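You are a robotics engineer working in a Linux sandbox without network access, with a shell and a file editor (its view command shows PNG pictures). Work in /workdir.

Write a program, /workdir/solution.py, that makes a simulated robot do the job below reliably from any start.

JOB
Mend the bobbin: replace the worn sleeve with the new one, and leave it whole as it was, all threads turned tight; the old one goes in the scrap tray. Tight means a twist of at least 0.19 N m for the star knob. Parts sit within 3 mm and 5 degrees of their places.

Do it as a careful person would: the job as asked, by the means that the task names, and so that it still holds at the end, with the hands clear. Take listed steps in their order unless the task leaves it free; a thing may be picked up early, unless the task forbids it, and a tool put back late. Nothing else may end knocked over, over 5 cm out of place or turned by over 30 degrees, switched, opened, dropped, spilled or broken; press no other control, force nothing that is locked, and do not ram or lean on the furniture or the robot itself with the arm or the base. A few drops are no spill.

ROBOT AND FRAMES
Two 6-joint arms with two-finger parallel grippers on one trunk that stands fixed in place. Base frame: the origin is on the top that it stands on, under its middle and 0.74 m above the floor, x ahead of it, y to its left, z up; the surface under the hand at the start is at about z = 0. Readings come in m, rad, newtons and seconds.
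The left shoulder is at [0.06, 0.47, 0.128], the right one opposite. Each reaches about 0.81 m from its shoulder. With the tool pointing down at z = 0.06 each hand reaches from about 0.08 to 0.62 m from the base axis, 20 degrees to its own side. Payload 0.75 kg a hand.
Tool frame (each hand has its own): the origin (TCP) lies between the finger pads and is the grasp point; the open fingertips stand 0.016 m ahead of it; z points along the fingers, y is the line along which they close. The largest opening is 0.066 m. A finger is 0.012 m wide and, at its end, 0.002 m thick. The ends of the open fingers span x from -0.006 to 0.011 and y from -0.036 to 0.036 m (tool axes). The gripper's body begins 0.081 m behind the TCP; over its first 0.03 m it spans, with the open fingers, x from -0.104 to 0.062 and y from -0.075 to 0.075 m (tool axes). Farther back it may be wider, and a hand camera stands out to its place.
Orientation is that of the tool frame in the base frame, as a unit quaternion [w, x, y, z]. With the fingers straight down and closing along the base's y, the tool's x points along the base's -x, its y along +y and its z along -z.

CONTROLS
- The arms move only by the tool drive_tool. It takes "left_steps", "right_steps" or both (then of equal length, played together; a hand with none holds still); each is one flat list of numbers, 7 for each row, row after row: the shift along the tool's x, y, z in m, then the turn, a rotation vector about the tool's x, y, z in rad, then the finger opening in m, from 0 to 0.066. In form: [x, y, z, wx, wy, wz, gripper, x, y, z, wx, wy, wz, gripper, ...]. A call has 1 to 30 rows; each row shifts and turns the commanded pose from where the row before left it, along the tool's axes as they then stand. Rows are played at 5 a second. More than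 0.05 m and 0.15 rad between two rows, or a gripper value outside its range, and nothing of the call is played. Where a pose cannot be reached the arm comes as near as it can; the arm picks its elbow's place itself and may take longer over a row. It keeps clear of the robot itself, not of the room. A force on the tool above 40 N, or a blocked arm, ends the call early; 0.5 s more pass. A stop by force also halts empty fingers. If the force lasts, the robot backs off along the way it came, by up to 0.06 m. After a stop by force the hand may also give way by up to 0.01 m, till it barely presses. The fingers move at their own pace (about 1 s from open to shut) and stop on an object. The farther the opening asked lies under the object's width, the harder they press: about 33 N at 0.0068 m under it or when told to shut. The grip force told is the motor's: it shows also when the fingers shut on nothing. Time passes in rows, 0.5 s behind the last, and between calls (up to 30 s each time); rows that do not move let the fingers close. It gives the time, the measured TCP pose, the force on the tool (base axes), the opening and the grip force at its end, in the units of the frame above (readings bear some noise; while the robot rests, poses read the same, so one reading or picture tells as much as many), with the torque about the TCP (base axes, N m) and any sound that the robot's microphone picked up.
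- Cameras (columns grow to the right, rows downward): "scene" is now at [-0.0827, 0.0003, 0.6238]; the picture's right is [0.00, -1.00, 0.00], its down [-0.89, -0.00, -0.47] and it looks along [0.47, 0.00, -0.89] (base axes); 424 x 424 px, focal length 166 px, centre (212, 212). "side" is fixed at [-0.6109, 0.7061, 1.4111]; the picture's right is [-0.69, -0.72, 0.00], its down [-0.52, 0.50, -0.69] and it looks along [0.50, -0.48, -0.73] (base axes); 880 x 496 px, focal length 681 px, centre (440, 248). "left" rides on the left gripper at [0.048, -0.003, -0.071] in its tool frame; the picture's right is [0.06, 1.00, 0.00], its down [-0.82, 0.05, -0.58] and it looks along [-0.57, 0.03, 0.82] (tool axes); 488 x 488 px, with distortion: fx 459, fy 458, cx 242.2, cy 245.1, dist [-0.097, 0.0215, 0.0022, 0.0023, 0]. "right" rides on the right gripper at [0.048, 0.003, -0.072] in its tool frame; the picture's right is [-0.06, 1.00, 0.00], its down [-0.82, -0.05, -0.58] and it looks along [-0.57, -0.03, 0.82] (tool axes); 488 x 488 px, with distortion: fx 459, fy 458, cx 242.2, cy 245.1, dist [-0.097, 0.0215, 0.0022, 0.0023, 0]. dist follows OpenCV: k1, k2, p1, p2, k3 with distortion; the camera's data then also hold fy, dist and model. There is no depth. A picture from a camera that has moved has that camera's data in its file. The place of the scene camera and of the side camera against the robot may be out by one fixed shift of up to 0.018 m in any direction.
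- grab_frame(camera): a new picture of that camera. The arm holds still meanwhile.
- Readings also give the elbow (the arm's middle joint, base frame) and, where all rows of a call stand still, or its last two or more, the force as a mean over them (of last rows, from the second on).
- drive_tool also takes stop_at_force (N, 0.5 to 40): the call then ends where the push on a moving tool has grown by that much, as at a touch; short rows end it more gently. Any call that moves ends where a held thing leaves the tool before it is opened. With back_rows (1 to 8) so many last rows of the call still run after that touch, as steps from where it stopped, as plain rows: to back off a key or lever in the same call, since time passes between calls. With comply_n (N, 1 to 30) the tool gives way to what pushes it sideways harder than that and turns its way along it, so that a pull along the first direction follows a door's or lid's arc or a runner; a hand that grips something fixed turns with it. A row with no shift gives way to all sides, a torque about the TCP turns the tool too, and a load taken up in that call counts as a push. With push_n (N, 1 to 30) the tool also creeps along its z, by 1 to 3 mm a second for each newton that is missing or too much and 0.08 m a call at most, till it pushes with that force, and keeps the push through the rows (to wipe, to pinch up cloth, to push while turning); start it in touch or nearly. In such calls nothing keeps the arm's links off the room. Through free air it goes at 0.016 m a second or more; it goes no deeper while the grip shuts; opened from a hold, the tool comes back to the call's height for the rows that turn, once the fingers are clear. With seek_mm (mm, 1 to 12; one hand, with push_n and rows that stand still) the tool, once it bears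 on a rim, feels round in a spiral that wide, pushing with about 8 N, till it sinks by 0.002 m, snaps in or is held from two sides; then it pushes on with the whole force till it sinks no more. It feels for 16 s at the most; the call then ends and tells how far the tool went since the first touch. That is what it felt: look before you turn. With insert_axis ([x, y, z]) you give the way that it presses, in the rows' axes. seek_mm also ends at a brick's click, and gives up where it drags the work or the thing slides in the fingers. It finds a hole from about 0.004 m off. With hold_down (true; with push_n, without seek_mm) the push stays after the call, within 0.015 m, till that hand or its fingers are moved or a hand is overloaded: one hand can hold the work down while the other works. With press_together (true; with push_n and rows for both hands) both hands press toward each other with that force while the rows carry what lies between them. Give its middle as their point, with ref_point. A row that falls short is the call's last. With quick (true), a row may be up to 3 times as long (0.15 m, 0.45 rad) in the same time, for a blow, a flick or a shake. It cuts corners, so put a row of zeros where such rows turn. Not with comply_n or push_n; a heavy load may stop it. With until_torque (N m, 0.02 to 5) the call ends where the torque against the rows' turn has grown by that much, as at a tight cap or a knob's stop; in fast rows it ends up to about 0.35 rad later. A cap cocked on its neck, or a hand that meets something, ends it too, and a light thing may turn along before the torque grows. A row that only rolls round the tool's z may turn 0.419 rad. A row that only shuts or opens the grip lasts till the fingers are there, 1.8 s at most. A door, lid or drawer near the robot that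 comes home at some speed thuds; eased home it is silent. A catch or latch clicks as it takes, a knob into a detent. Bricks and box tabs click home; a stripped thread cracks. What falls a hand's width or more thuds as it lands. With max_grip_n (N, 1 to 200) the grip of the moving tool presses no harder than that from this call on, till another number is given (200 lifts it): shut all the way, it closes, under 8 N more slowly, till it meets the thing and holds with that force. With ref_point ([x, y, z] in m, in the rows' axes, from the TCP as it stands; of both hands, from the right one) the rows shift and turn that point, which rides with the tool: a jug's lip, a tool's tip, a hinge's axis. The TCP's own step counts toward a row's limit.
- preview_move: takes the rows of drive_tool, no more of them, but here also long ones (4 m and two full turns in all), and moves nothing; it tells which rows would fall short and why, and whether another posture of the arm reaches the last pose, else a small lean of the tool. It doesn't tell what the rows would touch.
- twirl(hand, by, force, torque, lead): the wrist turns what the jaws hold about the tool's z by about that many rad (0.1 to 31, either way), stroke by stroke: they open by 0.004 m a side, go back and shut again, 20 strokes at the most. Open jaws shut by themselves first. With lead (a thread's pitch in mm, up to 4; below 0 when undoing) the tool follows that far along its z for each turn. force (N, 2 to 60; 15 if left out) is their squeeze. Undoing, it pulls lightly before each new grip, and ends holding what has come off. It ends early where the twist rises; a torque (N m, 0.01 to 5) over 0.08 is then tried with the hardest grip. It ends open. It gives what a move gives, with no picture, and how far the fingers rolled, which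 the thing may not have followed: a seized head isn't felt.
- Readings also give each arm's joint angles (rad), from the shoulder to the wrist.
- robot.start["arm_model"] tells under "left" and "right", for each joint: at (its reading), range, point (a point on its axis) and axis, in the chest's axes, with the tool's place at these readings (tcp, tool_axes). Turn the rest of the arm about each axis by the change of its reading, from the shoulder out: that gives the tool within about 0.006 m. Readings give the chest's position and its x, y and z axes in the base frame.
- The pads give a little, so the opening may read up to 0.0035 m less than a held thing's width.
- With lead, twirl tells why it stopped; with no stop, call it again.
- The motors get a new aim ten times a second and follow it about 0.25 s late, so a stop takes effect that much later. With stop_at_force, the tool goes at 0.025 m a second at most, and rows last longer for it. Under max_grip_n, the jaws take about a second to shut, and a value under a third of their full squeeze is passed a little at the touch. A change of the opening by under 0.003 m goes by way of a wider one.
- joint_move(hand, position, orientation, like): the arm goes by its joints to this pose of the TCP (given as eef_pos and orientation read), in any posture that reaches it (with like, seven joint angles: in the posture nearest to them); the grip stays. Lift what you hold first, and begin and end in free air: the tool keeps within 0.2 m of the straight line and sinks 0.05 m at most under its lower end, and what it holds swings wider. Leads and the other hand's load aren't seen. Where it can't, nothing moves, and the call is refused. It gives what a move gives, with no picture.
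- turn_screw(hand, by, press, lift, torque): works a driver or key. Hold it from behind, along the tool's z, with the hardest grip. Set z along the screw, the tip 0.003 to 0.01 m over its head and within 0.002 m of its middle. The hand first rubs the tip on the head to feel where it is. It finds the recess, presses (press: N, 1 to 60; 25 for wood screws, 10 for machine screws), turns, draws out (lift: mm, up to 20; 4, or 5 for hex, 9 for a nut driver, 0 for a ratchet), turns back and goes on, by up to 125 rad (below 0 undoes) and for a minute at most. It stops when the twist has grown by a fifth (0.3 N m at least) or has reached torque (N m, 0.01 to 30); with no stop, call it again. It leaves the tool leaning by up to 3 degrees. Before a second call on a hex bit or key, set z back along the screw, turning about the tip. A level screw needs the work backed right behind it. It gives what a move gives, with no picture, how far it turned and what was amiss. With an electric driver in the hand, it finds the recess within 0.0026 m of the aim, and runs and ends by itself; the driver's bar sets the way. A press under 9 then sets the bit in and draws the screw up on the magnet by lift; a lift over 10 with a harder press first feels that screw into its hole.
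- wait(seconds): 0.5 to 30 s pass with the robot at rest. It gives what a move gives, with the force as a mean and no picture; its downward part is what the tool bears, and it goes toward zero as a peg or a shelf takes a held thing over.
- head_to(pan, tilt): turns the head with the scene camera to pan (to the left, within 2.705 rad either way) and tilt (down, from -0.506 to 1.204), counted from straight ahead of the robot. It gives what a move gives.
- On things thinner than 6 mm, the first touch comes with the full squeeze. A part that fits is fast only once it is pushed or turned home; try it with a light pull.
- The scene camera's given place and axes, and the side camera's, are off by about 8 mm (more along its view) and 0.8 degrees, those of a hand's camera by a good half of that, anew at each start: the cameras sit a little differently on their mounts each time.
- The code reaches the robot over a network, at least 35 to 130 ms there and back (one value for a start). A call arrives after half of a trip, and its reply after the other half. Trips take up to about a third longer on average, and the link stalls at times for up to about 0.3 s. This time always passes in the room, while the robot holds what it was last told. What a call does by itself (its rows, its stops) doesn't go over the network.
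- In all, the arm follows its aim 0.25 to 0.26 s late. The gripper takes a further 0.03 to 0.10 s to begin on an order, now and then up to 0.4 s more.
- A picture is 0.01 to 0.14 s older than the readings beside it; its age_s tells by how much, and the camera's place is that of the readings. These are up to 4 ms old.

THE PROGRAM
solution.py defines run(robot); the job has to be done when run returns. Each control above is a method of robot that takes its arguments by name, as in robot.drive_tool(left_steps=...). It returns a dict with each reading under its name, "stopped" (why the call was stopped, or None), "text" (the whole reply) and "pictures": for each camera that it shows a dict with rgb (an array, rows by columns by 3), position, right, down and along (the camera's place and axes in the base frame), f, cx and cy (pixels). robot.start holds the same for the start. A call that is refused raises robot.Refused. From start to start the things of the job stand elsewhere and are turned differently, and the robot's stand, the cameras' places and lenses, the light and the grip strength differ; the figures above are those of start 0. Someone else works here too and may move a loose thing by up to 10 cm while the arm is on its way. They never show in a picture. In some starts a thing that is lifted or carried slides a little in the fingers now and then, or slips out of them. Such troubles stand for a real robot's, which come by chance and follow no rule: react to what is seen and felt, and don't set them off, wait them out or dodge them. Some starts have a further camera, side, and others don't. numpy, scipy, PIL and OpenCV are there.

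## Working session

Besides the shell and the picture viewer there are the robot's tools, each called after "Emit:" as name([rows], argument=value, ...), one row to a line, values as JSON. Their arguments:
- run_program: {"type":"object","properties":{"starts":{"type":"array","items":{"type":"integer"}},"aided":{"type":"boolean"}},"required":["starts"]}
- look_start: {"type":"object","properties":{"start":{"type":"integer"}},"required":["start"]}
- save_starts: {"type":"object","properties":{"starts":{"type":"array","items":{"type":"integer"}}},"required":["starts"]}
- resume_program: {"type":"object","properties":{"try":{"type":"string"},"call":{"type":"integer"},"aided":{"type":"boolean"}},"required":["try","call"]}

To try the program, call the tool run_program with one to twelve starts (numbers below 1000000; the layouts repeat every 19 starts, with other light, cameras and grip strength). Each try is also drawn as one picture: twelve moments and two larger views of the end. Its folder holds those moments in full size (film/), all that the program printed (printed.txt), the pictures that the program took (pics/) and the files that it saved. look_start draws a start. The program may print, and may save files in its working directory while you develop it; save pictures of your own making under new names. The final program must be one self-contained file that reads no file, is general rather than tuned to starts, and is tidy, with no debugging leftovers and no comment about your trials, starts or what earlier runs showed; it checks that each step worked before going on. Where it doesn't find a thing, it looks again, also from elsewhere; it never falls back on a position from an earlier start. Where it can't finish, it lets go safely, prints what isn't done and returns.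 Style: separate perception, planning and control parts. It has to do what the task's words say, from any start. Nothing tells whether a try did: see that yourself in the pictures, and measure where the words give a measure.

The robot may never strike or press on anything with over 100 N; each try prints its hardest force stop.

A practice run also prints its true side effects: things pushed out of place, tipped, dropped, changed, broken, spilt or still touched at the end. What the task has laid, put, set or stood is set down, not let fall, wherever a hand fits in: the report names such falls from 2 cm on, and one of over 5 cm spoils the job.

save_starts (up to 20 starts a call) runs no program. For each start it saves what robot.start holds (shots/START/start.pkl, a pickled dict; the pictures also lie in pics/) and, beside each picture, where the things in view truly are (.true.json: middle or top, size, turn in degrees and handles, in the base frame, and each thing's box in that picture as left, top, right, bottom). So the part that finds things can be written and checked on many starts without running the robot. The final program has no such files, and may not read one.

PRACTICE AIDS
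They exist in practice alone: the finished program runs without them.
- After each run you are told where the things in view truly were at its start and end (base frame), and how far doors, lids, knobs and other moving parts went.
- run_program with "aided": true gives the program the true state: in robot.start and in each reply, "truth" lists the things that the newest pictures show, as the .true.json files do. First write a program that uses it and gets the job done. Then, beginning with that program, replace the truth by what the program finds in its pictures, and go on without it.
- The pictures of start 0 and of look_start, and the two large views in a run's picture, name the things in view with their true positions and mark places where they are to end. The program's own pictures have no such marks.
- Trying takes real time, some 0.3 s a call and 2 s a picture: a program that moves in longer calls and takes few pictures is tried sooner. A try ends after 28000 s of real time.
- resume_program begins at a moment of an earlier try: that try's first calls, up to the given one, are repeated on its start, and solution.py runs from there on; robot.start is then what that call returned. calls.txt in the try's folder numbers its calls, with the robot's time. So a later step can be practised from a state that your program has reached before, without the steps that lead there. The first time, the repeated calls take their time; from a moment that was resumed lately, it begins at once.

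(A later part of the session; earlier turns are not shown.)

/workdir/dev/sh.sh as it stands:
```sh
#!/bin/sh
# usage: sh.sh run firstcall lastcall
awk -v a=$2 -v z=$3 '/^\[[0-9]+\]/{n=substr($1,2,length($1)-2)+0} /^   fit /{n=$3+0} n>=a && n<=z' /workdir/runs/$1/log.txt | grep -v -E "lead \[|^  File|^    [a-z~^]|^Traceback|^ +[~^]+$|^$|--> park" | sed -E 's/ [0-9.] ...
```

View /workdir/pics/m.png

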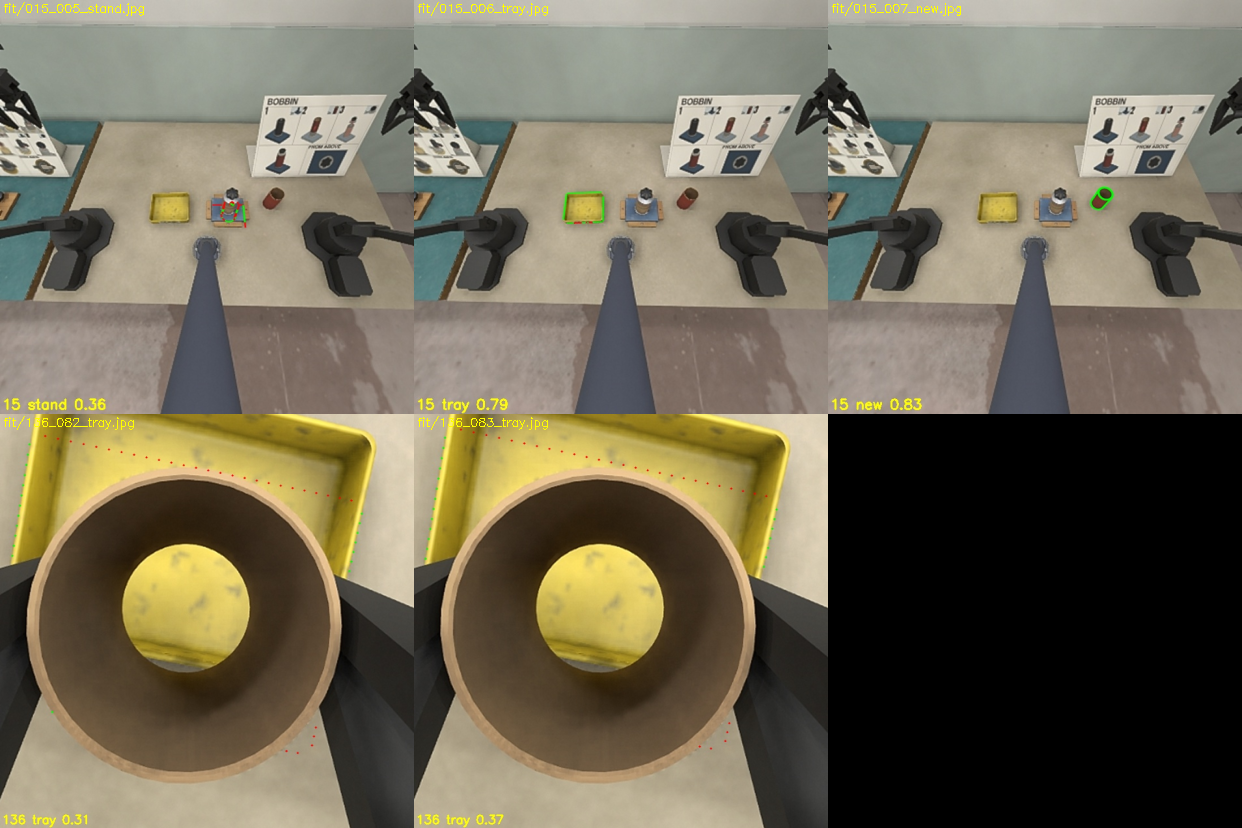

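```bash
cd /workdir; dev/sh.sh 017_start1 158 201 200 | grep -v "^ stand:" ; echo; echo ======; dev/sh.sh 017_start2 196 246 200 | grep -v "^ stand:"
```

```text
 fit right 158 new 0.78 n=115 each [0.78] |u| 0.1 [-0. -0. -0.][ 0. 0. -0.]
 fit right 158 new 0.78 n=115 each [0.78] |u| 0.0 [-0. -0. -0.][ 0. 0. -0.]
 new: [0.2639 0.0261 0.1985] tilt 0.84 yaw -100 | in right: [-36.1 0. 59.5] ax [ 0.514 -0. -0.858] | true [0.265, 0.02, 0.2] tilt 1 yaw -113.0
 fit right 158 stand 0.82 n=93 each [0.82] |u| 0.6 [ 0.4 -1.3 -0.8][-0.2 -0.1 -0. ]
 REL new bottom [ -1. 1.5 154.8] tilt [ 0.6 -0.2] | true mid [ 0. 1. 156.] tilt 1
[159] t=356.1 right rows 4 sum [-7.2 0.1 11.3] roll -0.01 g 0.0 -> [0.2745, 0.0171, 0.2056] j7 -2.433 F [2.3, 8.4, 0.8] T [0.02, -0.01, -0.03] op 0.0534 6.4 
 fit right 160 new 0.77 n=115 each [0.77] |u| 0.0 [-0. -0. -0.][ 0. -0. -0.]
 fit right 160 new 0.77 n=115 each [0.77] |u| 0.0 [-0. -0. -0.][ 0. -0. -0.]
 new: [0.2653 0.0258 0.186 ] tilt 0.56 yaw -100 | in right: [-36.1 0. 59.5] ax [ 0.515 -0. -0.857] | true [0.266, 0.019, 0.186] tilt 0 yaw -113.0
 fit right 160 stand 0.82 n=84 each [0.82] |u| 0.7 [ 0.3 0.1 -0. ][-0. 0. -0.]
 REL new bottom [ 0.6 0.1 141.7] tilt [0. 0.] | true mid [ 1. 0. 142.] tilt 0
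[161] t=358.2 right rows 4 sum [-13.1 -2.7 23.4] roll -0.01 g 0.0 -> [0.2732, 0.0171, 0.1899] j7 -2.41 F [0.6, 1.5, 3.5] T [-0.22, 0.11, -0.09] op 0.0534 6.5 
[162] t=359.4 right rows 3 sum [2.7 1.3 0. ] roll 0.01 g 0.0 -> [0.2741, 0.0176, 0.1866] j7 -2.41 F [-3.6, -7.4, -2.2] T [0.18, -0.11, 0.08] op 0.0534 6.4 
[163] t=360.6 right rows 3 sum [ 1.9 0.1 -8.4] roll -0.00 g 0.0 -> [0.2741, 0.018, 0.1854] j7 -2.412 F [3.6, 12.8, 2.4] T [-0.19, 0.16, -0.1] op 0.0534 6.9 
[164] t=361.8 right rows 3 sum [ 3.6 0.4 -5.1] roll 0.01 g 0.0 -> [0.2742, 0.0166, 0.1872] j7 -2.412 F [1.1, 1.4, -5.6] T [0.28, -0.03, 0.12] op 0.0534 6.4 
 fit right 165 new 0.76 n=115 each [0.76] |u| 0.1 [-0. -0. 0.][-0. 0. -0.]
 fit right 165 new 0.76 n=115 each [0.76] |u| 0.0 [-0. -0. 0.][-0. 0. -0.]
 new: [0.2649 0.0251 0.1672] tilt 0.98 yaw -100 | in right: [-36.1 -0. 59.5] ax [ 0.514 0. -0.858] | true [0.265, 0.019, 0.168] tilt 0 yaw -113.0
 fit right 165 stand 0.81 n=84 each [0.81] |u| 0.4 [ 0.1 -0. -0.2][-0.1 0. -0. ]
 REL new bottom [ 0.3 -0.9 123.1] tilt [0.1 0.4] | true mid [ 0. 0. 124.] tilt 0
[166] t=363.5 right rows 3 sum [-1.6 -0.6 1.9] roll -0.00 g 0.0 -> [0.2743, 0.0169, 0.1879] j7 -2.412 F [2.4, 5.2, -2.9] T [-0.06, 0.05, -0.02] op 0.0534 6.5 
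--> lower_to right 0.108 0.006
[167] t=365.9 right rows 9 sum [-12.4 -2.5 22. ] roll -0.01 g 0.0 -> [0.2748, 0.0216, 0.1805] j7 -2.391 F [2.9, 7.4, 8.9] T [-0.25, 0.13, -0.08] op 0.0534 6.9 
 fit right 168 new 0.43 n=100 each [0.43] |u| 2.2 [ 1.2 -1.2 1. ][-1.2 -1.7 -0. ]
 fit right 168 new 0.70 n=107 each [0.7] |u| 0.8 [ 3.9 -0.7 1.2][-0.7 -3.8 -0. ]
 new: [0.2659 0.03 0.1622] tilt 2.62 yaw -100 | in right: [-38.4 2. 56.7] ax [ 0.563 -0.033 -0.825] | true [0.266, 0.024, 0.162] tilt 2 yaw -112.0
 fit right 168 stand 0.95 n=54 each [0.95] |u| 1.0 [ 0.6 -0.2 -0. ][-0. 0. -0.]
 REL new bottom [ 0.5 3. 117.9] tilt [0.7 2. ] | true mid [ 1. 5. 118.] tilt 2
[169] t=368.6 right rows 8 sum [ 4.2 2.8 -7.3] roll 0.02 g 0.0 -> [0.2755, 0.0182, 0.1735] j7 -2.349 F [4.3, 11.6, 1.4] T [-0.22, 0.13, -0.13] op 0.0534 7.5 
 fit right 170 new 0.53 n=92 each [0.53] |u| 1.1 [ 0.5 -0.2 -0.1][-0.5 -0.9 0. ]
 fit right 170 new 0.66 n=85 each [0.66] |u| 0.4 [ 2.7 -1.4 0.2][-1.4 -2.5 0.1]
 new: [0.2662 0.0269 0.1555] tilt 2.69 yaw -99 | in right: [-40.7 2.7 54.8] ax [ 0.604 -0.043 -0.796] | true [0.267, 0.021, 0.156] tilt 3 yaw -112.0
 fit right 170 stand 0.50 n=88 each [0.5] |u| 0.3 [ 0. -0.1 0.1][ 0. -0. -0.1]
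 REL new bottom [ -0.1 -0.1 111.1] tilt [1.8 1.8] | true mid [ 2. 2. 112.] tilt 3
--> lower_to right 0.085 0.006
[171] t=371.8 right rows 10 sum [-14.9 -2.6 17.5] roll -0.00 g 0.0 -> [0.2765, 0.0196, 0.1631] j7 -2.255 F [2.7, 8.2, 5.8] T [-0.17, 0.04, -0.14] op 0.054 8.2 
 fit right 172 new 0.44 n=87 each [0.44] |u| 2.1 [ 1.3 -1.2 0.5][-1.6 -2. 0.1]
 fit right 172 new 0.67 n=81 each [0.67] |u| 1.0 [ 6.3 -2.1 1.2][-2.2 -5.8 0.2]
 new: [0.268 0.0273 0.146 ] tilt 4.51 yaw -99 | in right: [-45. 5.1 49.9] ax [ 0.683 -0.077 -0.726] | true [0.267, 0.021, 0.146] tilt 5 yaw -111.0
 fit right 172 stand 0.74 n=93 each [0.74] |u| 0.9 [ 0.6 -0.4 0.2][-0.1 -0.1 -0.2]
 REL new bottom [ -0.2 -0.6 101.9] tilt [2.9 3.4] | true mid [ 2. 2. 102.] tilt 5
[173] t=374.6 right rows 8 sum [-0.8 -0.2 0.2] roll 0.01 g 0.0 -> [0.2764, 0.0194, 0.1612] j7 -2.077 F [2.5, 8.0, 4.9] T [-0.16, 0.0, -0.18] op 0.0541 8.5 
 fit right 174 new 0.72 n=123 each [0.72] |u| 4.0 [ 5.4 -3.9 1.1][-3.6 -4.9 0.4]
 fit right 174 new 0.73 n=124 each [0.73] |u| 0.8 [ 5.5 -3.9 1.2][-3.5 -5. 0.4]
 new: [0.2667 0.0274 0.145 ] tilt 4.63 yaw -98 | in right: [-49.7 5.1 43.7] ax [ 0.762 -0.082 -0.642] | true [0.267, 0.021, 0.145] tilt 4 yaw -111.0
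 fit right 174 stand 0.76 n=103 each [0.76] |u| 0.5 [-0.3 -0.1 -0.1][ 0. -0. 0.]
 REL new bottom [ -0.5 -0.4 100.7] tilt [3.4 2.7] | true mid [ 2. 2. 101.] tilt 4
core.Trouble: the new sleeve catches on the bobbin
=== end 05_fit_the_new_sleeve cpu 9.7
!!! Could not fit the new sleeve this time: the new sleeve catches on the bobbin
--> recover 
[175] t=376.4 left rows 3 sum [0. 0. 0.] roll 0.00 g 0.066 {'max_grip_n': 25} -> [0.2684, 0.4756, 0.3339] j7 -0.058 F [0.2, -0.3, 0.4] T [0.01, 0.01, 0.05] op 0.0659 0.0 
 fit right 176 new 0.73 n=122 each [0.73] |u| 0.2 [-0.4 0.3 -0.1][ 0.2 0.3 -0. ]
 fit right 176 new 0.73 n=122 each [0.73] |u| 0.0 [-0.4 0.3 -0.1][ 0.2 0.3 -0. ]
 new: [0.2666 0.0271 0.1448] tilt 4.24 yaw -98 | in right: [-49.5 5.1 44.1] ax [ 0.757 -0.082 -0.648] | true [0.267, 0.021, 0.145] tilt 4 yaw -111.0
=== checkpoint 06_fit_the_new_sleeve at call 176 t=376.4
--> fetch new stand 0 (0.155, 0.03)
--> carry right [0.265 0.024 0.001] (0.155, 0.03) 
--> draw_off right
[177] t=379.9 right rows 11 sum [ 28.9 -2.3 -27.2] roll 0.00 g 0.0 -> [0.2726, 0.02, 0.1912] j7 -2.014 F [1.7, 8.4, -1.6] T [0.03, -0.04, 0.01] op 0.0538 7.2 
 fit right 178 new 0.67 n=156 each [0.67] |u| 0.4 [ 0.3 -0.4 -0. ][-0.3 -0.4 0. ]
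 fit right 178 new 0.67 n=156 each [0.67] |u| 0.1 [ 0.3 -0.4 -0. ][-0.3 -0.4 0.1]
 new: [0.2638 0.0286 0.175 ] tilt 0.26 yaw -98 | in right: [-49.8 5.1 43.8] ax [ 0.763 -0.083 -0.642] | true [0.265, 0.022, 0.175] tilt 1 yaw -111.0
 fit right 178 stand 0.90 n=183 each [0.9] |u| 0.8 [-0.4 -0.1 -0.2][-0. -0. -0.]
 REL new bottom [ -0.6 3.2 130.7] tilt [ 0.3 -0.4] | true mid [ 0. 3. 131.] tilt 1
[179] t=382.7 right rows 8 sum [ 21.1 -1.7 -16.4] roll 0.00 g 0.0 -> [0.272, 0.0194, 0.2114] j7 -2.072 F [1.0, 0.8, -5.3] T [0.19, -0.06, 0.22] op 0.0538 7.3 
 fit right 180 new 0.69 n=156 each [0.69] |u| 0.1 [-0.1 -0. -0. ][0. 0. 0.]
 fit right 180 new 0.69 n=156 each [0.69] |u| 0.0 [-0.1 -0. -0. ][0. 0. 0.]
 new: [0.263 0.0281 0.1957] tilt 0.24 yaw -98 | in right: [-49.8 5. 43.8] ax [ 0.762 -0.082 -0.642] | true [0.264, 0.021, 0.196] tilt 1 yaw -111.0
 fit right 180 stand 0.91 n=191 each [0.91] |u| 0.9 [-0.5 -0.1 -0.3][-0. 0. 0.]
 REL new bottom [ -1.2 2.7 151.3] tilt [ 0.2 -0.7] | true mid [ -1. 2. 152.] tilt 1
--> travel [0.263 0.025 0.222]
[181] t=386.7 right rows 13 sum [ 0.1 -0.4 2.6] roll 0.14 g 0.0 -> [0.2728, 0.0189, 0.2224] j7 -1.834 F [-1.3, -8.9, -2.4] T [0.17, 0.07, 0.18] op 0.0538 7.6 
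--> line_up right (0.14100000000000001, 0.124)
 fit right 182 new 0.71 n=156 each [0.71] |u| 0.1 [-0. -0. 0.][0. 0. 0.]
 fit right 182 new 0.71 n=156 each [0.71] |u| 0.0 [-0. -0. 0.][0. 0. 0.]
 new: [0.2641 0.0277 0.2049] tilt 0.53 yaw -110 | in right: [-49.8 5. 43.8] ax [ 0.762 -0.082 -0.642] | true [0.265, 0.021, 0.204] tilt 1 yaw -123.0
 fit right 182 stand 0.91 n=196 each [0.91] |u| 0.3 [ 0.2 -0.2 -0.1][-0. 0. 0.]
 REL new bottom [ -0.3 2.4 160.3] tilt [ 0.2 -1. ] | true mid [ 0. 2. 160.] tilt 1
[183] t=388.8 right rows 4 sum [-17.8 2.1 13.1] roll -0.02 g 0.0 -> [0.2732, 0.019, 0.2061] j7 -1.805 F [0.1, 0.7, 3.0] T [-0.16, 0.04, -0.22] op 0.0538 6.9 
[184] t=390.0 right rows 3 sum [-1.8 0.7 1. ] roll -0.00 g 0.0 -> [0.273, 0.0185, 0.2043] j7 -1.805 F [-0.9, 0.0, 3.1] T [-0.05, -0.04, -0.06] op 0.0538 7.7 
 fit right 185 new 0.71 n=156 each [0.71] |u| 0.1 [-0. -0. -0.][-0. 0. 0.]
 fit right 185 new 0.71 n=156 each [0.71] |u| 0.0 [-0. -0. -0.][-0. 0. 0.]
 new: [0.2642 0.0268 0.1864] tilt 0.60 yaw -110 | in right: [-49.8 5. 43.8] ax [ 0.762 -0.082 -0.642] | true [0.265, 0.02, 0.186] tilt 0 yaw -122.0
 fit right 185 stand 0.89 n=152 each [0.89] |u| 0.3 [ 0.1 -0.1 0. ][-0. 0. 0.]
 REL new bottom [ -0.1 0.9 141.7] tilt [0. 0.1] | true mid [ 0. 1. 142.] tilt 0
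[186] t=392.0 right rows 4 sum [-12.5 2.7 11.7] roll 0.00 g 0.0 -> [0.2728, 0.0186, 0.1877] j7 -1.758 F [0.4, 1.5, 3.4] T [-0.19, 0.06, -0.23] op 0.0538 7.0 
 fit right 187 new 0.74 n=157 each [0.74] |u| 0.0 [-0. 0. 0.][ 0. -0. 0.]
 fit right 187 new 0.74 n=157 each [0.74] |u| 0.0 [-0. 0. 0.][ 0. -0. 0.]
 new: [0.264 0.0269 0.1694] tilt 0.73 yaw -110 | in right: [-49.8 5. 43.8] ax [ 0.762 -0.083 -0.642] | true [0.265, 0.02, 0.169] tilt 0 yaw -122.0
 fit right 187 stand 0.86 n=129 each [0.86] |u| 0.4 [0.1 0.2 0.1][ 0. -0. -0.]
 REL new bottom [ -0.5 0.8 124.6] tilt [0. 0.2] | true mid [ 0. 1. 125.] tilt 0
[188] t=394.0 right rows 3 sum [ 6.6 1.2 -6. ] roll 0.01 g 0.0 -> [0.2731, 0.0181, 0.1856] j7 -1.745 F [1.5, 9.3, 0.5] T [-0.1, 0.06, -0.18] op 0.0538 7.6 
--> lower_to right 0.108 0.006
[189] t=396.4 right rows 9 sum [-18. 0.1 15.4] roll -0.01 g 0.0 -> [0.2739, 0.0175, 0.1722] j7 -1.689 F [0.2, 1.1, 2.8] T [-0.14, 0.04, -0.24] op 0.0538 6.8 
 fit right 190 new 0.70 n=124 each [0.7] |u| 0.4 [ 0.4 -0.5 -0. ][-0.5 -0.4 0. ]
 fit right 190 new 0.70 n=124 each [0.7] |u| 0.1 [ 0.4 -0.5 -0. ][-0.5 -0.4 0. ]
 new: [0.2649 0.0259 0.1537] tilt 0.49 yaw -110 | in right: [-50.2 4.9 43.4] ax [ 0.769 -0.08 -0.635] | true [0.266, 0.019, 0.153] tilt 1 yaw -122.0
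 fit right 190 stand 0.73 n=125 each [0.73] |u| 0.2 [ 0. -0.1 0. ][-0. 0. -0.]
 REL new bottom [ 0. 0.1 109.1] tilt [ 0.4 -0. ] | true mid [ 1. 0. 109.] tilt 1
--> lower_to right 0.085 0.006
[191] t=399.4 right rows 8 sum [-18.7 -1. 13.1] roll -0.00 g 0.0 -> [0.2742, 0.0176, 0.1505] j7 -1.593 F [0.1, 1.5, 3.5] T [-0.15, -0.02, -0.27] op 0.0537 6.8 
 fit right 192 new 0.69 n=123 each [0.69] |u| 0.4 [ 0.4 -0.5 0. ][-0.5 -0.5 0.1]
 fit right 192 new 0.69 n=123 each [0.69] |u| 0.1 [ 0.4 -0.5 0. ][-0.5 -0.5 0.1]
 new: [0.2654 0.0259 0.1319] tilt 0.62 yaw -110 | in right: [-50.7 4.8 42.8] ax [ 0.776 -0.08 -0.626] | true [0.266, 0.019, 0.131] tilt 1 yaw -122.0
 fit right 192 stand 0.77 n=125 each [0.77] |u| 0.7 [ 0.4 -0.1 0.2][-0. -0. -0.]
 REL new bottom [-0.1 0.1 87.1] tilt [ 0.6 -0. ] | true mid [ 1. 0. 87.] tilt 1
--> lower_to right 0.06 0.006
[193] t=402.6 right rows 10 sum [-19.3 0.8 15.2] roll -0.00 g 0.0 -> [0.2737, 0.0179, 0.1264] j7 -1.484 F [0.1, 1.5, 4.0] T [-0.12, -0.05, -0.26] op 0.0537 7.2 
 fit right 194 new 0.70 n=123 each [0.7] |u| 0.6 [ 0.6 -0.5 0.3][-0.3 -0.5 0.1]
 fit right 194 new 0.70 n=122 each [0.7] |u| 0.2 [ 0.6 -0.5 0.3][-0.3 -0.6 0.1]
 new: [0.2652 0.0258 0.1074] tilt 0.81 yaw -109 | in right: [-51. 5. 41.9] ax [ 0.782 -0.083 -0.617] | true [0.265, 0.02, 0.107] tilt 1 yaw -122.0
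 fit right 194 stand 0.76 n=124 each [0.76] |u| 0.8 [ 0.2 -0.3 0.3][-0. -0. -0.]
 REL new bottom [-0.2 -0. 62.5] tilt [0.5 0.2] | true mid [ 0. 1. 63.] tilt 1
--> lower_to right 0.04 0.006
[195] t=405.4 right rows 8 sum [-15.8 0.7 12.1] roll -0.00 g 0.0 -> [0.2741, 0.018, 0.1072] j7 -1.382 F [0.1, 0.9, 3.6] T [-0.16, -0.06, -0.26] op 0.0535 6.6 
 fit right 196 new 0.69 n=122 each [0.69] |u| 0.7 [ 0.5 -0.8 0.1][-0.4 -0.3 0.1]
 fit right 196 new 0.69 n=122 each [0.69] |u| 0.2 [ 0.5 -0.9 0.1][-0.4 -0.3 0.1]
 new: [0.2653 0.0258 0.0877] tilt 0.64 yaw -109 | in right: [-51.4 4.9 41.1] ax [ 0.786 -0.082 -0.612] | true [0.265, 0.019, 0.087] tilt 1 yaw -121.0
 fit right 196 stand 0.77 n=110 each [0.77] |u| 0.5 [ 0. -0. 0.2][ 0. -0. -0.]
 REL new bottom [-0.2 -0. 42.8] tilt [0.4 0.1] | true mid [ 0. 0. 43.] tilt 1
--> lower_to right 0.027 0.006
[197] t=408.1 right rows 6 sum [-10. 0.4 8. ] roll -0.00 g 0.0 -> [0.2741, 0.0182, 0.0942] j7 -1.299 F [0.1, 0.4, 4.2] T [-0.05, -0.11, -0.14] op 0.0533 6.7 
 fit right 198 new 0.68 n=122 each [0.68] |u| 0.3 [-0. -0.3 -0. ][-0.2 -0.1 0. ]
 fit right 198 new 0.68 n=122 each [0.68] |u| 0.1 [-0. -0.3 -0. ][-0.2 -0. 0. ]
 new: [0.2655 0.0261 0.0742] tilt 0.49 yaw -109 | in right: [-51.5 4.8 41. ] ax [ 0.787 -0.081 -0.611] | true [0.265, 0.02, 0.074] tilt 0 yaw -120.0
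 fit right 198 stand 0.71 n=110 each [0.71] |u| 0.5 [ 0. -0. 0.2][ 0. -0.1 -0. ]
 REL new bottom [ 0.1 0.2 29.2] tilt [-0.1 -0.1] | true mid [ 0. 1. 30.] tilt 0
--> leave_on_bobbin right
[199] t=410.6 right rows 3 sum [0. 0. 0.] roll 0.00 g 0.066 {'max_grip_n': 25} -> [0.2743, 0.0182, 0.0944] j7 -1.3 F [0.5, -1.5, 0.4] T [0.11, 0.12, 0.14] op 0.0661 0.0 
[200] t=413.1 right rows 9 sum [ 53.6 -2.4 -36.7] roll 0.01 g 0.066 -> [0.2732, 0.0168, 0.141] j7 -1.508 F [0.8, 0.2, -5.2] T [0.13, -0.02, 0.24] op 0.0661 0.0 
 fit right 201 stand+new 0.74 n=309 each [0.71, 0.76] |u| 1.4 [-0.4 0.2 -0.1][ 0.1 -0. 0. ] [-0.4 -0.3 -0.3][0. 0.1 0. ]
 new: [0.2654 0.026 0.0738] tilt 0.59 yaw -109 | in stand: [ 0.1 0.2 29.1] ax [-0.001 -0. 1. ] | true [0.265, 0.02, 0.074] tilt 0 yaw -120.0
 fit right 201 new 0.78 n=151 each [0.78] |u| 0.5 [-0.1 0.1 -0. ][0. 0. 0.]
 fit right 201 new 0.79 n=151 each [0.79] |u| 0.5 [-0.2 0.1 -0. ][0.1 0.1 0. ]
 new: [0.2654 0.026 0.0738] tilt 0.59 yaw -109 | in stand: [ 0.2 0.2 29. ] ax [-0.001 -0.001 1. ] | true [0.265, 0.02, 0.074] tilt 0 yaw -120.0
=== end 06_fit_the_new_sleeve cpu 6.4
=== checkpoint 07_put_the_star_knob_back at call 201 t=413.1
--> fetch knob stand 0 (0.155, 0.128)
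--> study_bobbin left
--> take left knob [0. 0. 0.027]
--> travel [ 0.26 -0.47 0.328]

======
 fit right 196 knob 0.62 n=77 each [0.62] |u| 0.3 [-0.1 -0.1 0. ][-0.1 0.3 0.2]
 fit right 196 knob 0.69 n=73 each [0.69] |u| 0.7 [0.2 0.1 0.7][ 2.4 -3.5 0.8]
 knob: [ 0.2688 -0.03 0.173 ] tilt 0.53 yaw 140 | in right: [ 1.6 0.3 25.3] ax [-0.046 -0.003 -0.999] | true [0.265, -0.028, 0.173] tilt 2 yaw 51.0
 fit right 196 stand+new 0.78 n=156 each [0.76, 0.8] |u| 1.1 [-0.8 -0.1 -0.9][-0.1 0.1 0.1] [-0.9 0.1 -0.8][0. 0.1 0.1]
 new: [ 0.27 -0.0308 0.0735] tilt 0.07 yaw 10 | in stand: [ 0. -0. 29.7] ax [ 0.001 -0.001 1. ] | true [0.266, -0.029, 0.074] tilt 0 yaw -153.0
 REL knob bottom [ -0.6 0.7 157.9] tilt [-0.6 -0.2] | true mid [ -1. 1. 157.] tilt 2
[197] t=424.7 right rows 4 sum [ 4.5 -0.4 21.5] roll 0.00 g 0.0 -> [0.2652, -0.0312, 0.1714] j7 -1.866 F [1.3, 4.0, 2.1] T [-0.17, 0.09, -0.02] op 0.0374 22.2 
[198] t=425.9 right rows 3 sum [ 0.8 -0.6 -1.2] roll -0.00 g 0.0 -> [0.2658, -0.0322, 0.1714] j7 -1.871 F [-4.1, -7.9, -3.8] T [0.12, -0.17, 0.0] op 0.0374 22.4 
 fit right 199 knob 0.59 n=77 each [0.59] |u| 0.3 [ 0. -0. 0.][0.1 0.1 0.2]
 fit right 199 knob 0.67 n=75 each [0.67] |u| 0.6 [0.3 0.2 0.5][ 2.1 -3.5 0.3]
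 knob: [ 0.2703 -0.0309 0.1626] tilt 0.34 yaw 141 | in right: [ 1.6 0.3 25.2] ax [-0.047 -0.005 -0.999] | true [0.266, -0.029, 0.162] tilt 3 yaw 51.0
 fit right 199 stand+new 0.79 n=153 each [0.81, 0.78] |u| 0.5 [ 0.1 -0.1 -0.1][0. 0. 0.] [-0. -0.1 -0.1][ 0. -0. 0.]
< truncated lines 157-175 >
...1 0.1][ 0. -0. 0.] [0.4 0. 0.1][ 0. -0.1 0. ]
 new: [ 0.2699 -0.0309 0.0735] tilt 0.09 yaw 10 | in stand: [-0. -0. 29.7] ax [ 0.001 -0.001 1. ] | true [0.266, -0.029, 0.074] tilt 0 yaw -153.0
 REL knob bottom [ 0.5 0.7 132.8] tilt [-0.5 -0.6] | true mid [ -1. 0. 131.] tilt 2
[208] t=437.1 right rows 3 sum [-0.5 -0.3 -0.1] roll -0.00 g 0.0 -> [0.2644, -0.0318, 0.1561] j7 -1.836 F [-0.4, -1.5, 8.6] T [-0.04, 0.09, -0.02] op 0.0374 22.6 
 fit right 209 knob 0.67 n=73 each [0.67] |u| 0.1 [-0. 0. -0.][-0. 0. -0.1]
 fit right 209 knob 0.67 n=74 each [0.67] |u| 0.0 [-0. 0. 0.][ 0. -0. -0.1]
 knob: [ 0.2702 -0.0305 0.1485] tilt 0.77 yaw 141 | in right: [ 1.2 0.4 24.7] ax [ 0.028 -0.007 -1. ] | true [0.265, -0.029, 0.147] tilt 2 yaw 51.0
 fit right 209 stand+new 0.81 n=159 each [0.86, 0.78] |u| 0.2 [0. 0. 0.][ 0. -0. 0.] [0.1 0. 0. ][ 0. -0. 0.]
 new: [ 0.2699 -0.0309 0.0735] tilt 0.09 yaw 10 | in stand: [-0. -0. 29.7] ax [ 0.001 -0.001 1. ] | true [0.266, -0.029, 0.074] tilt 0 yaw -153.0
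 REL knob bottom [ 0.4 0.5 132.7] tilt [-0.6 -0.5] | true mid [ -1. 0. 131.] tilt 2
core.Trouble: the star knob catches on the bobbin
=== end 06_put_the_star_knob_back cpu 6.3
!!! Could not put the star knob back this time: the star knob catches on the bobbin
--> recover 
[210] t=438.9 left rows 3 sum [0. 0. 0.] roll 0.00 g 0.066 {'max_grip_n': 25} -> [0.2503, 0.4743, 0.3357] j7 -0.002 F [-0.1, -2.3, 0.2] T [0.03, 0.0, 0.0] op 0.0656 0.0 
 fit right 211 knob 0.66 n=74 each [0.66] |u| 0.8 [ 0.5 0.3 -0.1][ 0.7 -1.2 -0.2]
 fit right 211 knob 0.67 n=74 each [0.67] |u| 0.3 [0.5 0.3 0. ][ 1.1 -1.9 -0.1]
 knob: [ 0.2703 -0.0311 0.145 ] tilt 1.03 yaw 141 | in right: [ 0.6 0.4 24.8] ax [ 0.053 -0.007 -0.999] | true [0.265, -0.029, 0.144] tilt 0 yaw 51.0
=== checkpoint 07_put_the_star_knob_back at call 211 t=438.9
--> fetch knob stand 0 (0.155, 0.128)
--> carry right [ 0.27 -0.031 -0. ] (0.155, 0.128) 
--> draw_off right
[212] t=442.0 right rows 10 sum [ -0.5 -0.6 -35.7] roll -0.00 g 0.0 -> [0.264, -0.0313, 0.1742] j7 -1.829 F [-0.8, -0.5, -6.3] T [0.19, -0.02, 0.01] op 0.0374 22.7 
 fit right 213 knob 0.68 n=74 each [0.68] |u| 0.3 [ 0. -0. -0.][ 0.1 -0.4 -0. ]
 fit right 213 knob 0.68 n=74 each [0.68] |u| 0.1 [ 0.1 -0. 0. ][ 0.1 -0.6 -0.1]
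 knob: [ 0.2699 -0.0301 0.1667] tilt 0.17 yaw 141 | in right: [ 0.6 0.4 24.8] ax [ 0.059 -0.006 -0.998] | true [0.265, -0.028, 0.166] tilt 1 yaw 51.0
 fit right 213 stand+new 0.80 n=167 each [0.81, 0.79] |u| 0.7 [-0.3 -0.2 -0. ][-0. 0. -0.] [-0.4 -0.2 -0. ][ 0. 0. -0.]
 new: [ 0.2698 -0.031 0.0735] tilt 0.09 yaw 10 | in stand: [-0. 0. 29.7] ax [ 0.001 -0.001 1. ] | true [0.265, -0.03, 0.074] tilt 0 yaw -153.0
 REL knob bottom [ 0.2 1. 150.9] tilt [ 0.1 -0.1] | true mid [ 0. 2. 150.] tilt 1
--> travel [ 0.268 -0.03 0.18 ]
[214] t=444.6 right rows 7 sum [-0. 0.1 -5.9] roll 0.01 g 0.0 -> [0.2646, -0.0314, 0.1802] j7 -1.82 F [0.3, -0.3, -5.6] T [0.21, 0.0, 0.01] op 0.0374 22.3 
--> line_up right (0.14500000000000002, 0.138)
 fit right 215 knob 0.70 n=74 each [0.7] |u| 0.1 [ 0. -0. -0.][-0. -0.1 -0. ]
 fit right 215 knob 0.70 n=74 each [0.7] |u| 0.0 [ 0. -0. 0.][-0. -0.2 -0.1]
 knob: [ 0.2706 -0.0303 0.1728] tilt 0.23 yaw 140 | in right: [ 0.6 0.4 24.8] ax [ 0.061 -0.005 -0.998] | true [0.266, -0.028, 0.171] tilt 2 yaw 51.0
 fit right 215 stand+new 0.84 n=168 each [0.83, 0.84] |u| 0.4 [ 0. -0.2 -0. ][-0. 0. -0.] [-0.1 -0.1 -0. ][ 0. 0. -0.]
 new: [ 0.2698 -0.0311 0.0735] tilt 0.10 yaw 10 | in stand: [-0. 0. 29.7] ax [ 0.001 -0.001 1. ] | true [0.265, -0.03, 0.074] tilt 0 yaw -153.0
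 REL knob bottom [ 0.8 0.9 157. ] tilt [-0.2 -0.2] | true mid [ 1. 2. 155.] tilt 2
[216] t=446.5 right rows 4 sum [-1.7 0.9 14.8] roll 0.00 g 0.0 -> [0.2639, -0.0316, 0.1659] j7 -1.815 F [2.7, 7.8, -1.1] T [-0.05, -0.01, 0.03] op 0.0374 22.3 
[217] t=447.7 right rows 3 sum [ 0.7 -1.5 3.3] roll -0.00 g 0.0 -> [0.2637, -0.0319, 0.1727] j7 -1.815 F [-4.7, -9.5, -4.5] T [0.17, -0.1, 0.04] op 0.0374 22.8 
[218] t=448.9 right rows 3 sum [2. 1. 7.4] roll 0.00 g 0.0 -> [0.2643, -0.031, 0.1686] j7 -1.815 F [0.9, 2.2, 2.1] T [-0.19, 0.02, -0.04] op 0.0374 21.9 
 fit right 219 knob 0.68 n=74 each [0.68] |u| 0.1 [ 0. -0. -0.][-0. -0.1 -0. ]
 fit right 219 knob 0.68 n=74 each [0.68] |u| 0.0 [ 0. -0. -0.][-0. -0.1 -0.1]
 knob: [ 0.2702 -0.0298 0.161 ] tilt 0.40 yaw 140 | in right: [ 0.6 0.3 24.8] ax [ 0.062 -0.004 -0.998] | true [0.265, -0.028, 0.16] tilt 2 yaw 51.0
 fit right 219 stand+new 0.81 n=165 each [0.82, 0.8] |u| 0.2 [-0.1 -0.1 -0. ][-0. 0. -0.] [-0.1 -0.1 -0. ][-0. 0. -0.]
 new: [ 0.2698 -0.0312 0.0735] tilt 0.10 yaw 10 | in stand: [-0. 0. 29.7] ax [ 0.001 -0.001 1. ] | true [0.265, -0.03, 0.074] tilt 0 yaw -153.0
 REL knob bottom [ 0.5 1.5 145.2] tilt [-0.3 -0.3] | true mid [ 0. 2. 144.] tilt 2
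[220] t=450.5 right rows 3 sum [-0.2 0.8 7.2] roll 0.00 g 0.0 -> [0.2651, -0.0315, 0.161] j7 -1.817 F [1.4, 2.3, 1.9] T [-0.2, 0.03, 0.0] op 0.0374 22.1 
[221] t=451.8 right rows 3 sum [-2.3 -1. -3.4] roll -0.00 g 0.0 -> [0.2646, -0.0326, 0.161] j7 -1.817 F [-2.5, -5.6, -3.1] T [0.16, -0.11, 0.0] op 0.0374 22.3 
[222] t=453.0 right rows 3 sum [-0.5 -0.8 -0.4] roll 0.00 g 0.0 -> [0.2639, -0.0326, 0.1611] j7 -1.815 F [-2.4, -6.2, -3.5] T [0.16, -0.12, 0.05] op 0.0374 22.0 
[223] t=454.2 right rows 3 sum [ 0.2 -0.9 -0.2] roll 0.00 g 0.0 -> [0.2641, -0.032, 0.1628] j7 -1.815 F [-3.2, -10.2, -4.2] T [0.15, -0.12, 0.02] op 0.0374 22.5 
 fit right 224 knob 0.64 n=74 each [0.64] |u| 0.1 [ 0.1 0.1 -0.1][ 0.1 -0.2 -0. ]
 fit right 224 knob 0.65 n=74 each [0.65] |u| 0.0 [ 0.1 0. -0.1][-0. -0.2 -0.1]
 knob: [ 0.2699 -0.0306 0.1552] tilt 0.17 yaw 140 | in right: [ 0.4 0.3 24.8] ax [ 0.065 -0.004 -0.998] | true [0.265, -0.029, 0.154] tilt 2 yaw 51.0
 fit right 224 stand+new 0.82 n=162 each [0.85, 0.79] |u| 0.4 [-0.2 0.1 0. ][ 0. 0. -0.] [-0.2 0.1 -0. ][ 0. -0. -0.]
 new: [ 0.2696 -0.0312 0.0735] tilt 0.10 yaw 10 | in stand: [-0. 0. 29.7] ax [ 0.001 -0.001 1. ] | true [0.265, -0.03, 0.074] tilt 0 yaw -153.0
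 REL knob bottom [ 0.2 0.6 139.3] tilt [ 0. -0.1] | true mid [ 0. 1. 138.] tilt 2
--> lower_to right 0.125 0.0055
[225] t=456.8 right rows 7 sum [-0.1 0.8 17.4] roll 0.00 g 0.0 -> [0.2646, -0.0305, 0.1577] j7 -1.812 F [0.2, 0.9, 16.5] T [-0.32, 0.2, -0.03] op 0.0374 22.3 
 fit right 226 knob 0.63 n=73 each [0.63] |u| 0.1 [-0. 0. 0.][ 0. -0. -0.1]
 fit right 226 knob 0.63 n=73 each [0.63] |u| 0.1 [-0. 0. 0.][ 0. -0. -0.1]
 knob: [ 0.2707 -0.0291 0.1503] tilt 1.25 yaw 140 | in right: [ 0.5 0.4 24.8] ax [ 0.065 -0.004 -0.998] | true [0.266, -0.027, 0.149] tilt 2 yaw 51.0
 fit right 226 stand+new 0.80 n=158 each [0.86, 0.75] |u| 0.4 [ 0.2 -0.1 0. ][ 0. -0. -0.] [ 0.1 -0.1 0. ][ 0. -0. -0.]
 new: [ 0.2697 -0.0312 0.0735] tilt 0.10 yaw 10 | in stand: [-0. 0. 29.7] ax [ 0.001 -0.001 1. ] | true [0.265, -0.03, 0.074] tilt 0 yaw -153.0
 REL knob bottom [ 1. 2.5 134.4] tilt [-0.6 -1.1] | true mid [ 1. 3. 133.] tilt 2
[227] t=458.6 right rows 3 sum [1.2 0.4 0.1] roll -0.00 g 0.0 -> [0.2648, -0.0303, 0.1577] j7 -1.812 F [0.3, 1.5, 16.1] T [-0.32, 0.15, -0.02] op 0.0374 22.9 
 fit right 228 knob 0.65 n=74 each [0.65] |u| 0.1 [ 0. -0. -0.][-0. 0. -0.]
 fit right 228 knob 0.66 n=73 each [0.66] |u| 0.0 [ 0. -0. -0.][-0.1 -0. -0.1]
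 knob: [ 0.2707 -0.0288 0.1502] tilt 1.38 yaw 140 | in right: [ 0.4 0.4 24.8] ax [ 0.065 -0.003 -0.998] | true [0.266, -0.027, 0.149] tilt 2 yaw 51.0
 fit right 228 stand+new 0.79 n=157 each [0.86, 0.74] |u| 0.2 [ 0.1 -0. 0. ][ 0. -0. -0.] [ 0. -0. 0.][ 0. -0. -0.]
 new: [ 0.2697 -0.0313 0.0735] tilt 0.10 yaw 10 | in stand: [-0. 0. 29.7] ax [ 0.001 -0.001 1. ] | true [0.265, -0.03, 0.074] tilt 0 yaw -153.0
 REL knob bottom [ 1.2 2.8 134.4] tilt [-0.7 -1.2] | true mid [ 1. 3. 133.] tilt 2
core.Trouble: the star knob catches on the bobbin
=== end 07_put_the_star_knob_back cpu 3.1
!!! Could not put the star knob back this time: the star knob catches on the bobbin
--> recover 
[229] t=460.4 left rows 3 sum [0. 0. 0.] roll 0.00 g 0.066 {'max_grip_n': 25} -> [0.2503, 0.4743, 0.3358] j7 -0.002 F [0.0, -0.7, 0.1] T [-0.02, -0.02, 0.02] op 0.0656 0.0 
 fit right 230 knob 0.68 n=73 each [0.68] |u| 0.1 [ 0. -0. 0.][-0. -0. -0.]
 fit right 230 knob 0.68 n=73 each [0.68] |u| 0.0 [ 0. -0. 0.][-0. -0.1 -0.1]
 knob: [ 0.271 -0.0285 0.1501] tilt 1.47 yaw 140 | in right: [ 0.4 0.3 24.8] ax [ 0.065 -0.003 -0.998] | true [0.266, -0.027, 0.149] tilt 2 yaw 51.0
=== checkpoint 08_put_the_star_knob_back at call 230 t=460.4
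--> fetch knob stand 0 (0.155, 0.128)
--> carry right [ 0.27 -0.031 -0. ] (0.155, 0.128) 
--> draw_off right
[231] t=463.3 right rows 8 sum [ 1.4 -0.9 -27. ] roll -0.00 g 0.0 -> [0.2639, -0.0311, 0.1714] j7 -1.815 F [-4.3, -9.2, -4.3] T [0.17, -0.05, -0.02] op 0.0374 22.3 
 fit right 232 knob 0.72 n=73 each [0.72] |u| 0.1 [-0.1 -0.1 0.1][-0. 0. 0.]
 fit right 232 knob 0.71 n=73 each [0.71] |u| 0.0 [-0.1 -0.1 0.1][-0.1 0. 0. ]
 knob: [ 0.2695 -0.0298 0.164 ] tilt 0.17 yaw 140 | in right: [ 0.5 0.3 24.8] ax [ 0.064 -0.003 -0.998] | true [0.265, -0.028, 0.163] tilt 1 yaw 51.0
 fit right 232 stand+new 0.79 n=168 each [0.82, 0.77] |u| 0.4 [-0.1 0.2 -0. ][0. 0. 0.] [-0.1 0.2 -0. ][0. 0. 0.]
 new: [ 0.2697 -0.0312 0.0735] tilt 0.09 yaw 10 | in stand: [-0. 0. 29.7] ax [ 0.001 -0.001 1. ] | true [0.265, -0.03, 0.074] tilt 0 yaw -153.0
 REL knob bottom [ -0.1 1.4 148.2] tilt [-0.1 -0.1] | true mid [ 0. 2. 147.] tilt 1
--> travel [ 0.268 -0.031 0.18 ]
[233] t=466.0 right rows 7 sum [ 0.2 0.9 -14.7] roll 0.00 g 0.0 -> [0.2639, -0.0315, 0.1756] j7 -1.815 F [-1.2, 0.0, -5.2] T [0.14, -0.07, -0.02] op 0.0374 22.3 
--> line_up right (0.14500000000000002, 0.138)
 fit right 234 knob 0.72 n=73 each [0.72] |u| 0.1 [ 0. -0. 0.][ 0. -0.1 -0. ]
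 fit right 234 knob 0.70 n=74 each [0.7] |u| 0.0 [ 0. -0. 0.][ 0.1 -0.2 0.1]
 knob: [ 0.2697 -0.0303 0.1682] tilt 0.07 yaw 140 | in right: [ 0.5 0.3 24.7] ax [ 0.065 -0.002 -0.998] | true [0.265, -0.028, 0.167] tilt 1 yaw 50.0
 fit right 234 stand+new 0.84 n=168 each [0.86, 0.82] |u| 0.2 [ 0. -0. -0.][ 0. 0. -0.] [-0. 0. -0.][ 0. 0. -0.]
 new: [ 0.2697 -0.0312 0.0735] tilt 0.09 yaw 10 | in stand: [-0. 0. 29.7] ax [ 0.001 -0.001 1. ] | true [0.265, -0.03, 0.074] tilt 0 yaw -153.0
 REL knob bottom [ -0. 1. 152.3] tilt [ 0. -0.] | true mid [ 0. 2. 151.] tilt 1
[235] t=467.7 right rows 3 sum [ 0.5 1. 10.3] roll 0.00 g 0.0 -> [0.2653, -0.0307, 0.1684] j7 -1.815 F [5.0, 11.6, 1.6] T [-0.17, 0.14, 0.0] op 0.0374 23.0 
[236] t=468.9 right rows 3 sum [-2. 2.2 0.1] roll 0.00 g 0.0 -> [0.2639, -0.0321, 0.1672] j7 -1.81 F [5.3, 11.5, -0.3] T [0.15, -0.14, 0.0] op 0.0374 22.4 
 fit right 237 knob 0.68 n=73 each [0.68] |u| 0.0 [ 0. -0. -0.][ 0. -0.1 -0. ]
 fit right 237 knob 0.67 n=74 each [0.67] |u| 0.0 [0. 0. 0.][ 0.1 -0.2 0.1]
 knob: [ 0.2699 -0.0311 0.1595] tilt 0.07 yaw 140 | in right: [ 0.5 0.3 24.8] ax [ 0.066 -0.002 -0.998] | true [0.265, -0.029, 0.158] tilt 2 yaw 50.0
 fit right 237 stand+new 0.80 n=165 each [0.81, 0.79] |u| 0.3 [ 0.1 0. -0.1][-0. 0. -0.] [ 0.1 0. -0.1][-0. -0. -0.]
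 new: [ 0.2697 -0.0312 0.0735] tilt 0.09 yaw 10 | in stand: [-0. 0. 29.7] ax [ 0.001 -0.001 1. ] | true [0.265, -0.03, 0.074] tilt 0 yaw -153.0
 REL knob bottom [ 0.1 0.1 143.7] tilt [-0. 0.1] | true mid [ 0. 1. 142.] tilt 2
[238] t=470.6 right rows 3 sum [ 0.3 -1.7 5.9] roll 0.00 g 0.0 -> [0.2641, -0.0321, 0.1617] j7 -1.808 F [4.6, 11.3, 2.0] T [-0.18, 0.06, -0.02] op 0.0374 23.0 
 fit right 239 knob 0.65 n=74 each [0.65] |u| 0.1 [ 0.1 0. -0.1][ 0. -0.1 -0. ]
 fit right 239 knob 0.65 n=74 each [0.65] |u| 0.0 [ 0.1 0. -0.1][ 0. -0.1 -0. ]
 knob: [ 0.2698 -0.0308 0.1543] tilt 0.12 yaw 140 | in right: [ 0.4 0.3 24.8] ax [ 0.068 -0.002 -0.998] | true [0.265, -0.029, 0.153] tilt 2 yaw 50.0
 fit right 239 stand+new 0.82 n=161 each [0.86, 0.79] |u| 0.5 [-0. 0.2 0. ][ 0. -0. 0.] [0. 0.2 0. ][ 0. -0. 0.]
 new: [ 0.2697 -0.0311 0.0735] tilt 0.10 yaw 10 | in stand: [-0. 0. 29.7] ax [ 0.001 -0.001 1. ] | true [0.265, -0.03, 0.074] tilt 0 yaw -153.0
 REL knob bottom [ 0.1 0.3 138.4] tilt [ 0.1 -0.1] | true mid [ 0. 1. 137.] tilt 2
--> lower_to right 0.125 0.0055
[240] t=473.4 right rows 8 sum [-1.9 -1.4 22. ] roll -0.00 g 0.0 -> [0.2638, -0.032, 0.1559] j7 -1.805 F [1.3, 1.4, 12.3] T [-0.34, 0.21, -0.01] op 0.0374 22.8 
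 fit right 241 knob 0.64 n=74 each [0.64] |u| 0.0 [ 0. 0. -0.][-0. 0. -0.]
 fit right 241 knob 0.61 n=74 each [0.61] |u| 0.0 [-0. 0. 0.][ 0.1 -0.1 0.1]
 knob: [ 0.2698 -0.0306 0.1486] tilt 1.01 yaw 140 | in right: [ 0.4 0.3 24.8] ax [ 0.067 -0.002 -0.998] | true [0.265, -0.029, 0.147] tilt 2 yaw 50.0
 fit right 241 stand+new 0.81 n=158 each [0.87, 0.76] |u| 0.3 [0. 0.1 0.1][ 0. -0. 0.] [0. 0.1 0.1][ 0. -0. 0.]
 new: [ 0.2697 -0.0311 0.0735] tilt 0.10 yaw 10 | in stand: [-0. 0. 29.7] ax [ 0.001 -0.001 1. ] | true [0.265, -0.03, 0.074] tilt 0 yaw -153.0
 REL knob bottom [ 0.2 0.7 132.7] tilt [-0.7 -0.7] | true mid [ 0. 1. 131.] tilt 2
[242] t=475.2 right rows 3 sum [ 1.1 0.3 -0. ] roll -0.00 g 0.0 -> [0.2644, -0.0324, 0.1528] j7 -1.805 F [-1.5, -7.2, 3.3] T [0.0, 0.08, 0.01] op 0.0374 22.5 
 fit right 243 knob 0.63 n=72 each [0.63] |u| 1.0 [ 0.6 0.4 -0.2][ 0.9 -1.4 -0.1]
 fit right 243 knob 0.65 n=72 each [0.65] |u| 0.3 [ 0.7 0.5 -0.1][ 1.4 -1.9 0. ]
 knob: [ 0.27 -0.0314 0.1447] tilt 1.26 yaw 140 | in right: [-0.4 0.3 25. ] ax [ 0.096 -0.003 -0.995] | true [0.265, -0.029, 0.144] tilt 0 yaw 50.0
 fit right 243 stand+new 0.82 n=157 each [0.88, 0.78] |u| 0.5 [ 0.1 -0.1 -0. ][-0. -0. 0.] [ 0.1 -0.1 -0. ][-0. -0. 0.]
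 new: [ 0.2697 -0.0311 0.0735] tilt 0.10 yaw 10 | in stand: [-0. 0. 29.7] ax [ 0.001 -0.001 1. ] | true [0.266, -0.029, 0.074] tilt 0 yaw -153.0
 REL knob bottom [ -0.1 -0. 128.9] tilt [ 1. -0.7] | true mid [ 0. 0. 128.] tilt 0
--> leave_on_bobbin right
[244] t=478.3 right rows 3 sum [0. 0. 0.] roll 0.00 g 0.066 {'max_grip_n': 25} -> [0.2645, -0.0324, 0.1529] j7 -1.805 F [-2.1, -1.5, -0.9] T [0.11, -0.05, 0.0] op 0.0655 0.0 
[245] t=480.7 right rows 9 sum [ 3.4 -0.6 -57.4] roll -0.00 g 0.066 -> [0.264, -0.032, 0.2054] j7 -1.819 F [-4.2, -9.1, -5.1] T [0.17, -0.06, -0.01] op 0.0655 0.1 
 fit right 246 stand+knob+new 0.83 n=262 each [0.91, 0.78, 0.81] |u| 0.6 [-0.2 -0.2 -0.1][-0. 0. 0.] [-0.1 0.2 0.5][ 0. -0.1 0.2] [-0.2 -0.1 -0. ][-0. 0. 0.]
 knob: [ 0.2697 -0.0313 0.1452] tilt 0.05 yaw 140 | in stand: [ 0. -0.1 129.4] ax [ 0. -0. 1.] | true [0.265, -0.029, 0.144] tilt 0 yaw 50.0
 new: [ 0.2697 -0.0311 0.0735] tilt 0.09 yaw 10 | in stand: [-0. 0.1 29.7] ax [ 0.001 -0.001 1. ] | true [0.266, -0.029, 0.074] tilt 0 yaw -153.0
 fit right 246 knob 0.78 n=110 each [0.78] |u| 0.2 [-0. 0. 0.][-0. -0. 0.]
 fit right 246 knob 0.79 n=111 each [0.79] |u| 0.3 [-0. 0. 0.2][ 0.1 -0.3 0. ]
 knob: [ 0.2697 -0.0313 0.1452] tilt 0.08 yaw 140 | in stand: [ 0. -0.1 129.4] ax [ 0.001 -0.001 1. ] | true [0.265, -0.029, 0.144] tilt 0 yaw 50.0
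=== end 08_put_the_star_knob_back cpu 3.7
=== checkpoint 09_tighten_the_star_knob at call 246 t=480.7
--> reach 
--> study_bobbin right
--> travel [ 0.27 -0.031 0.206]
```

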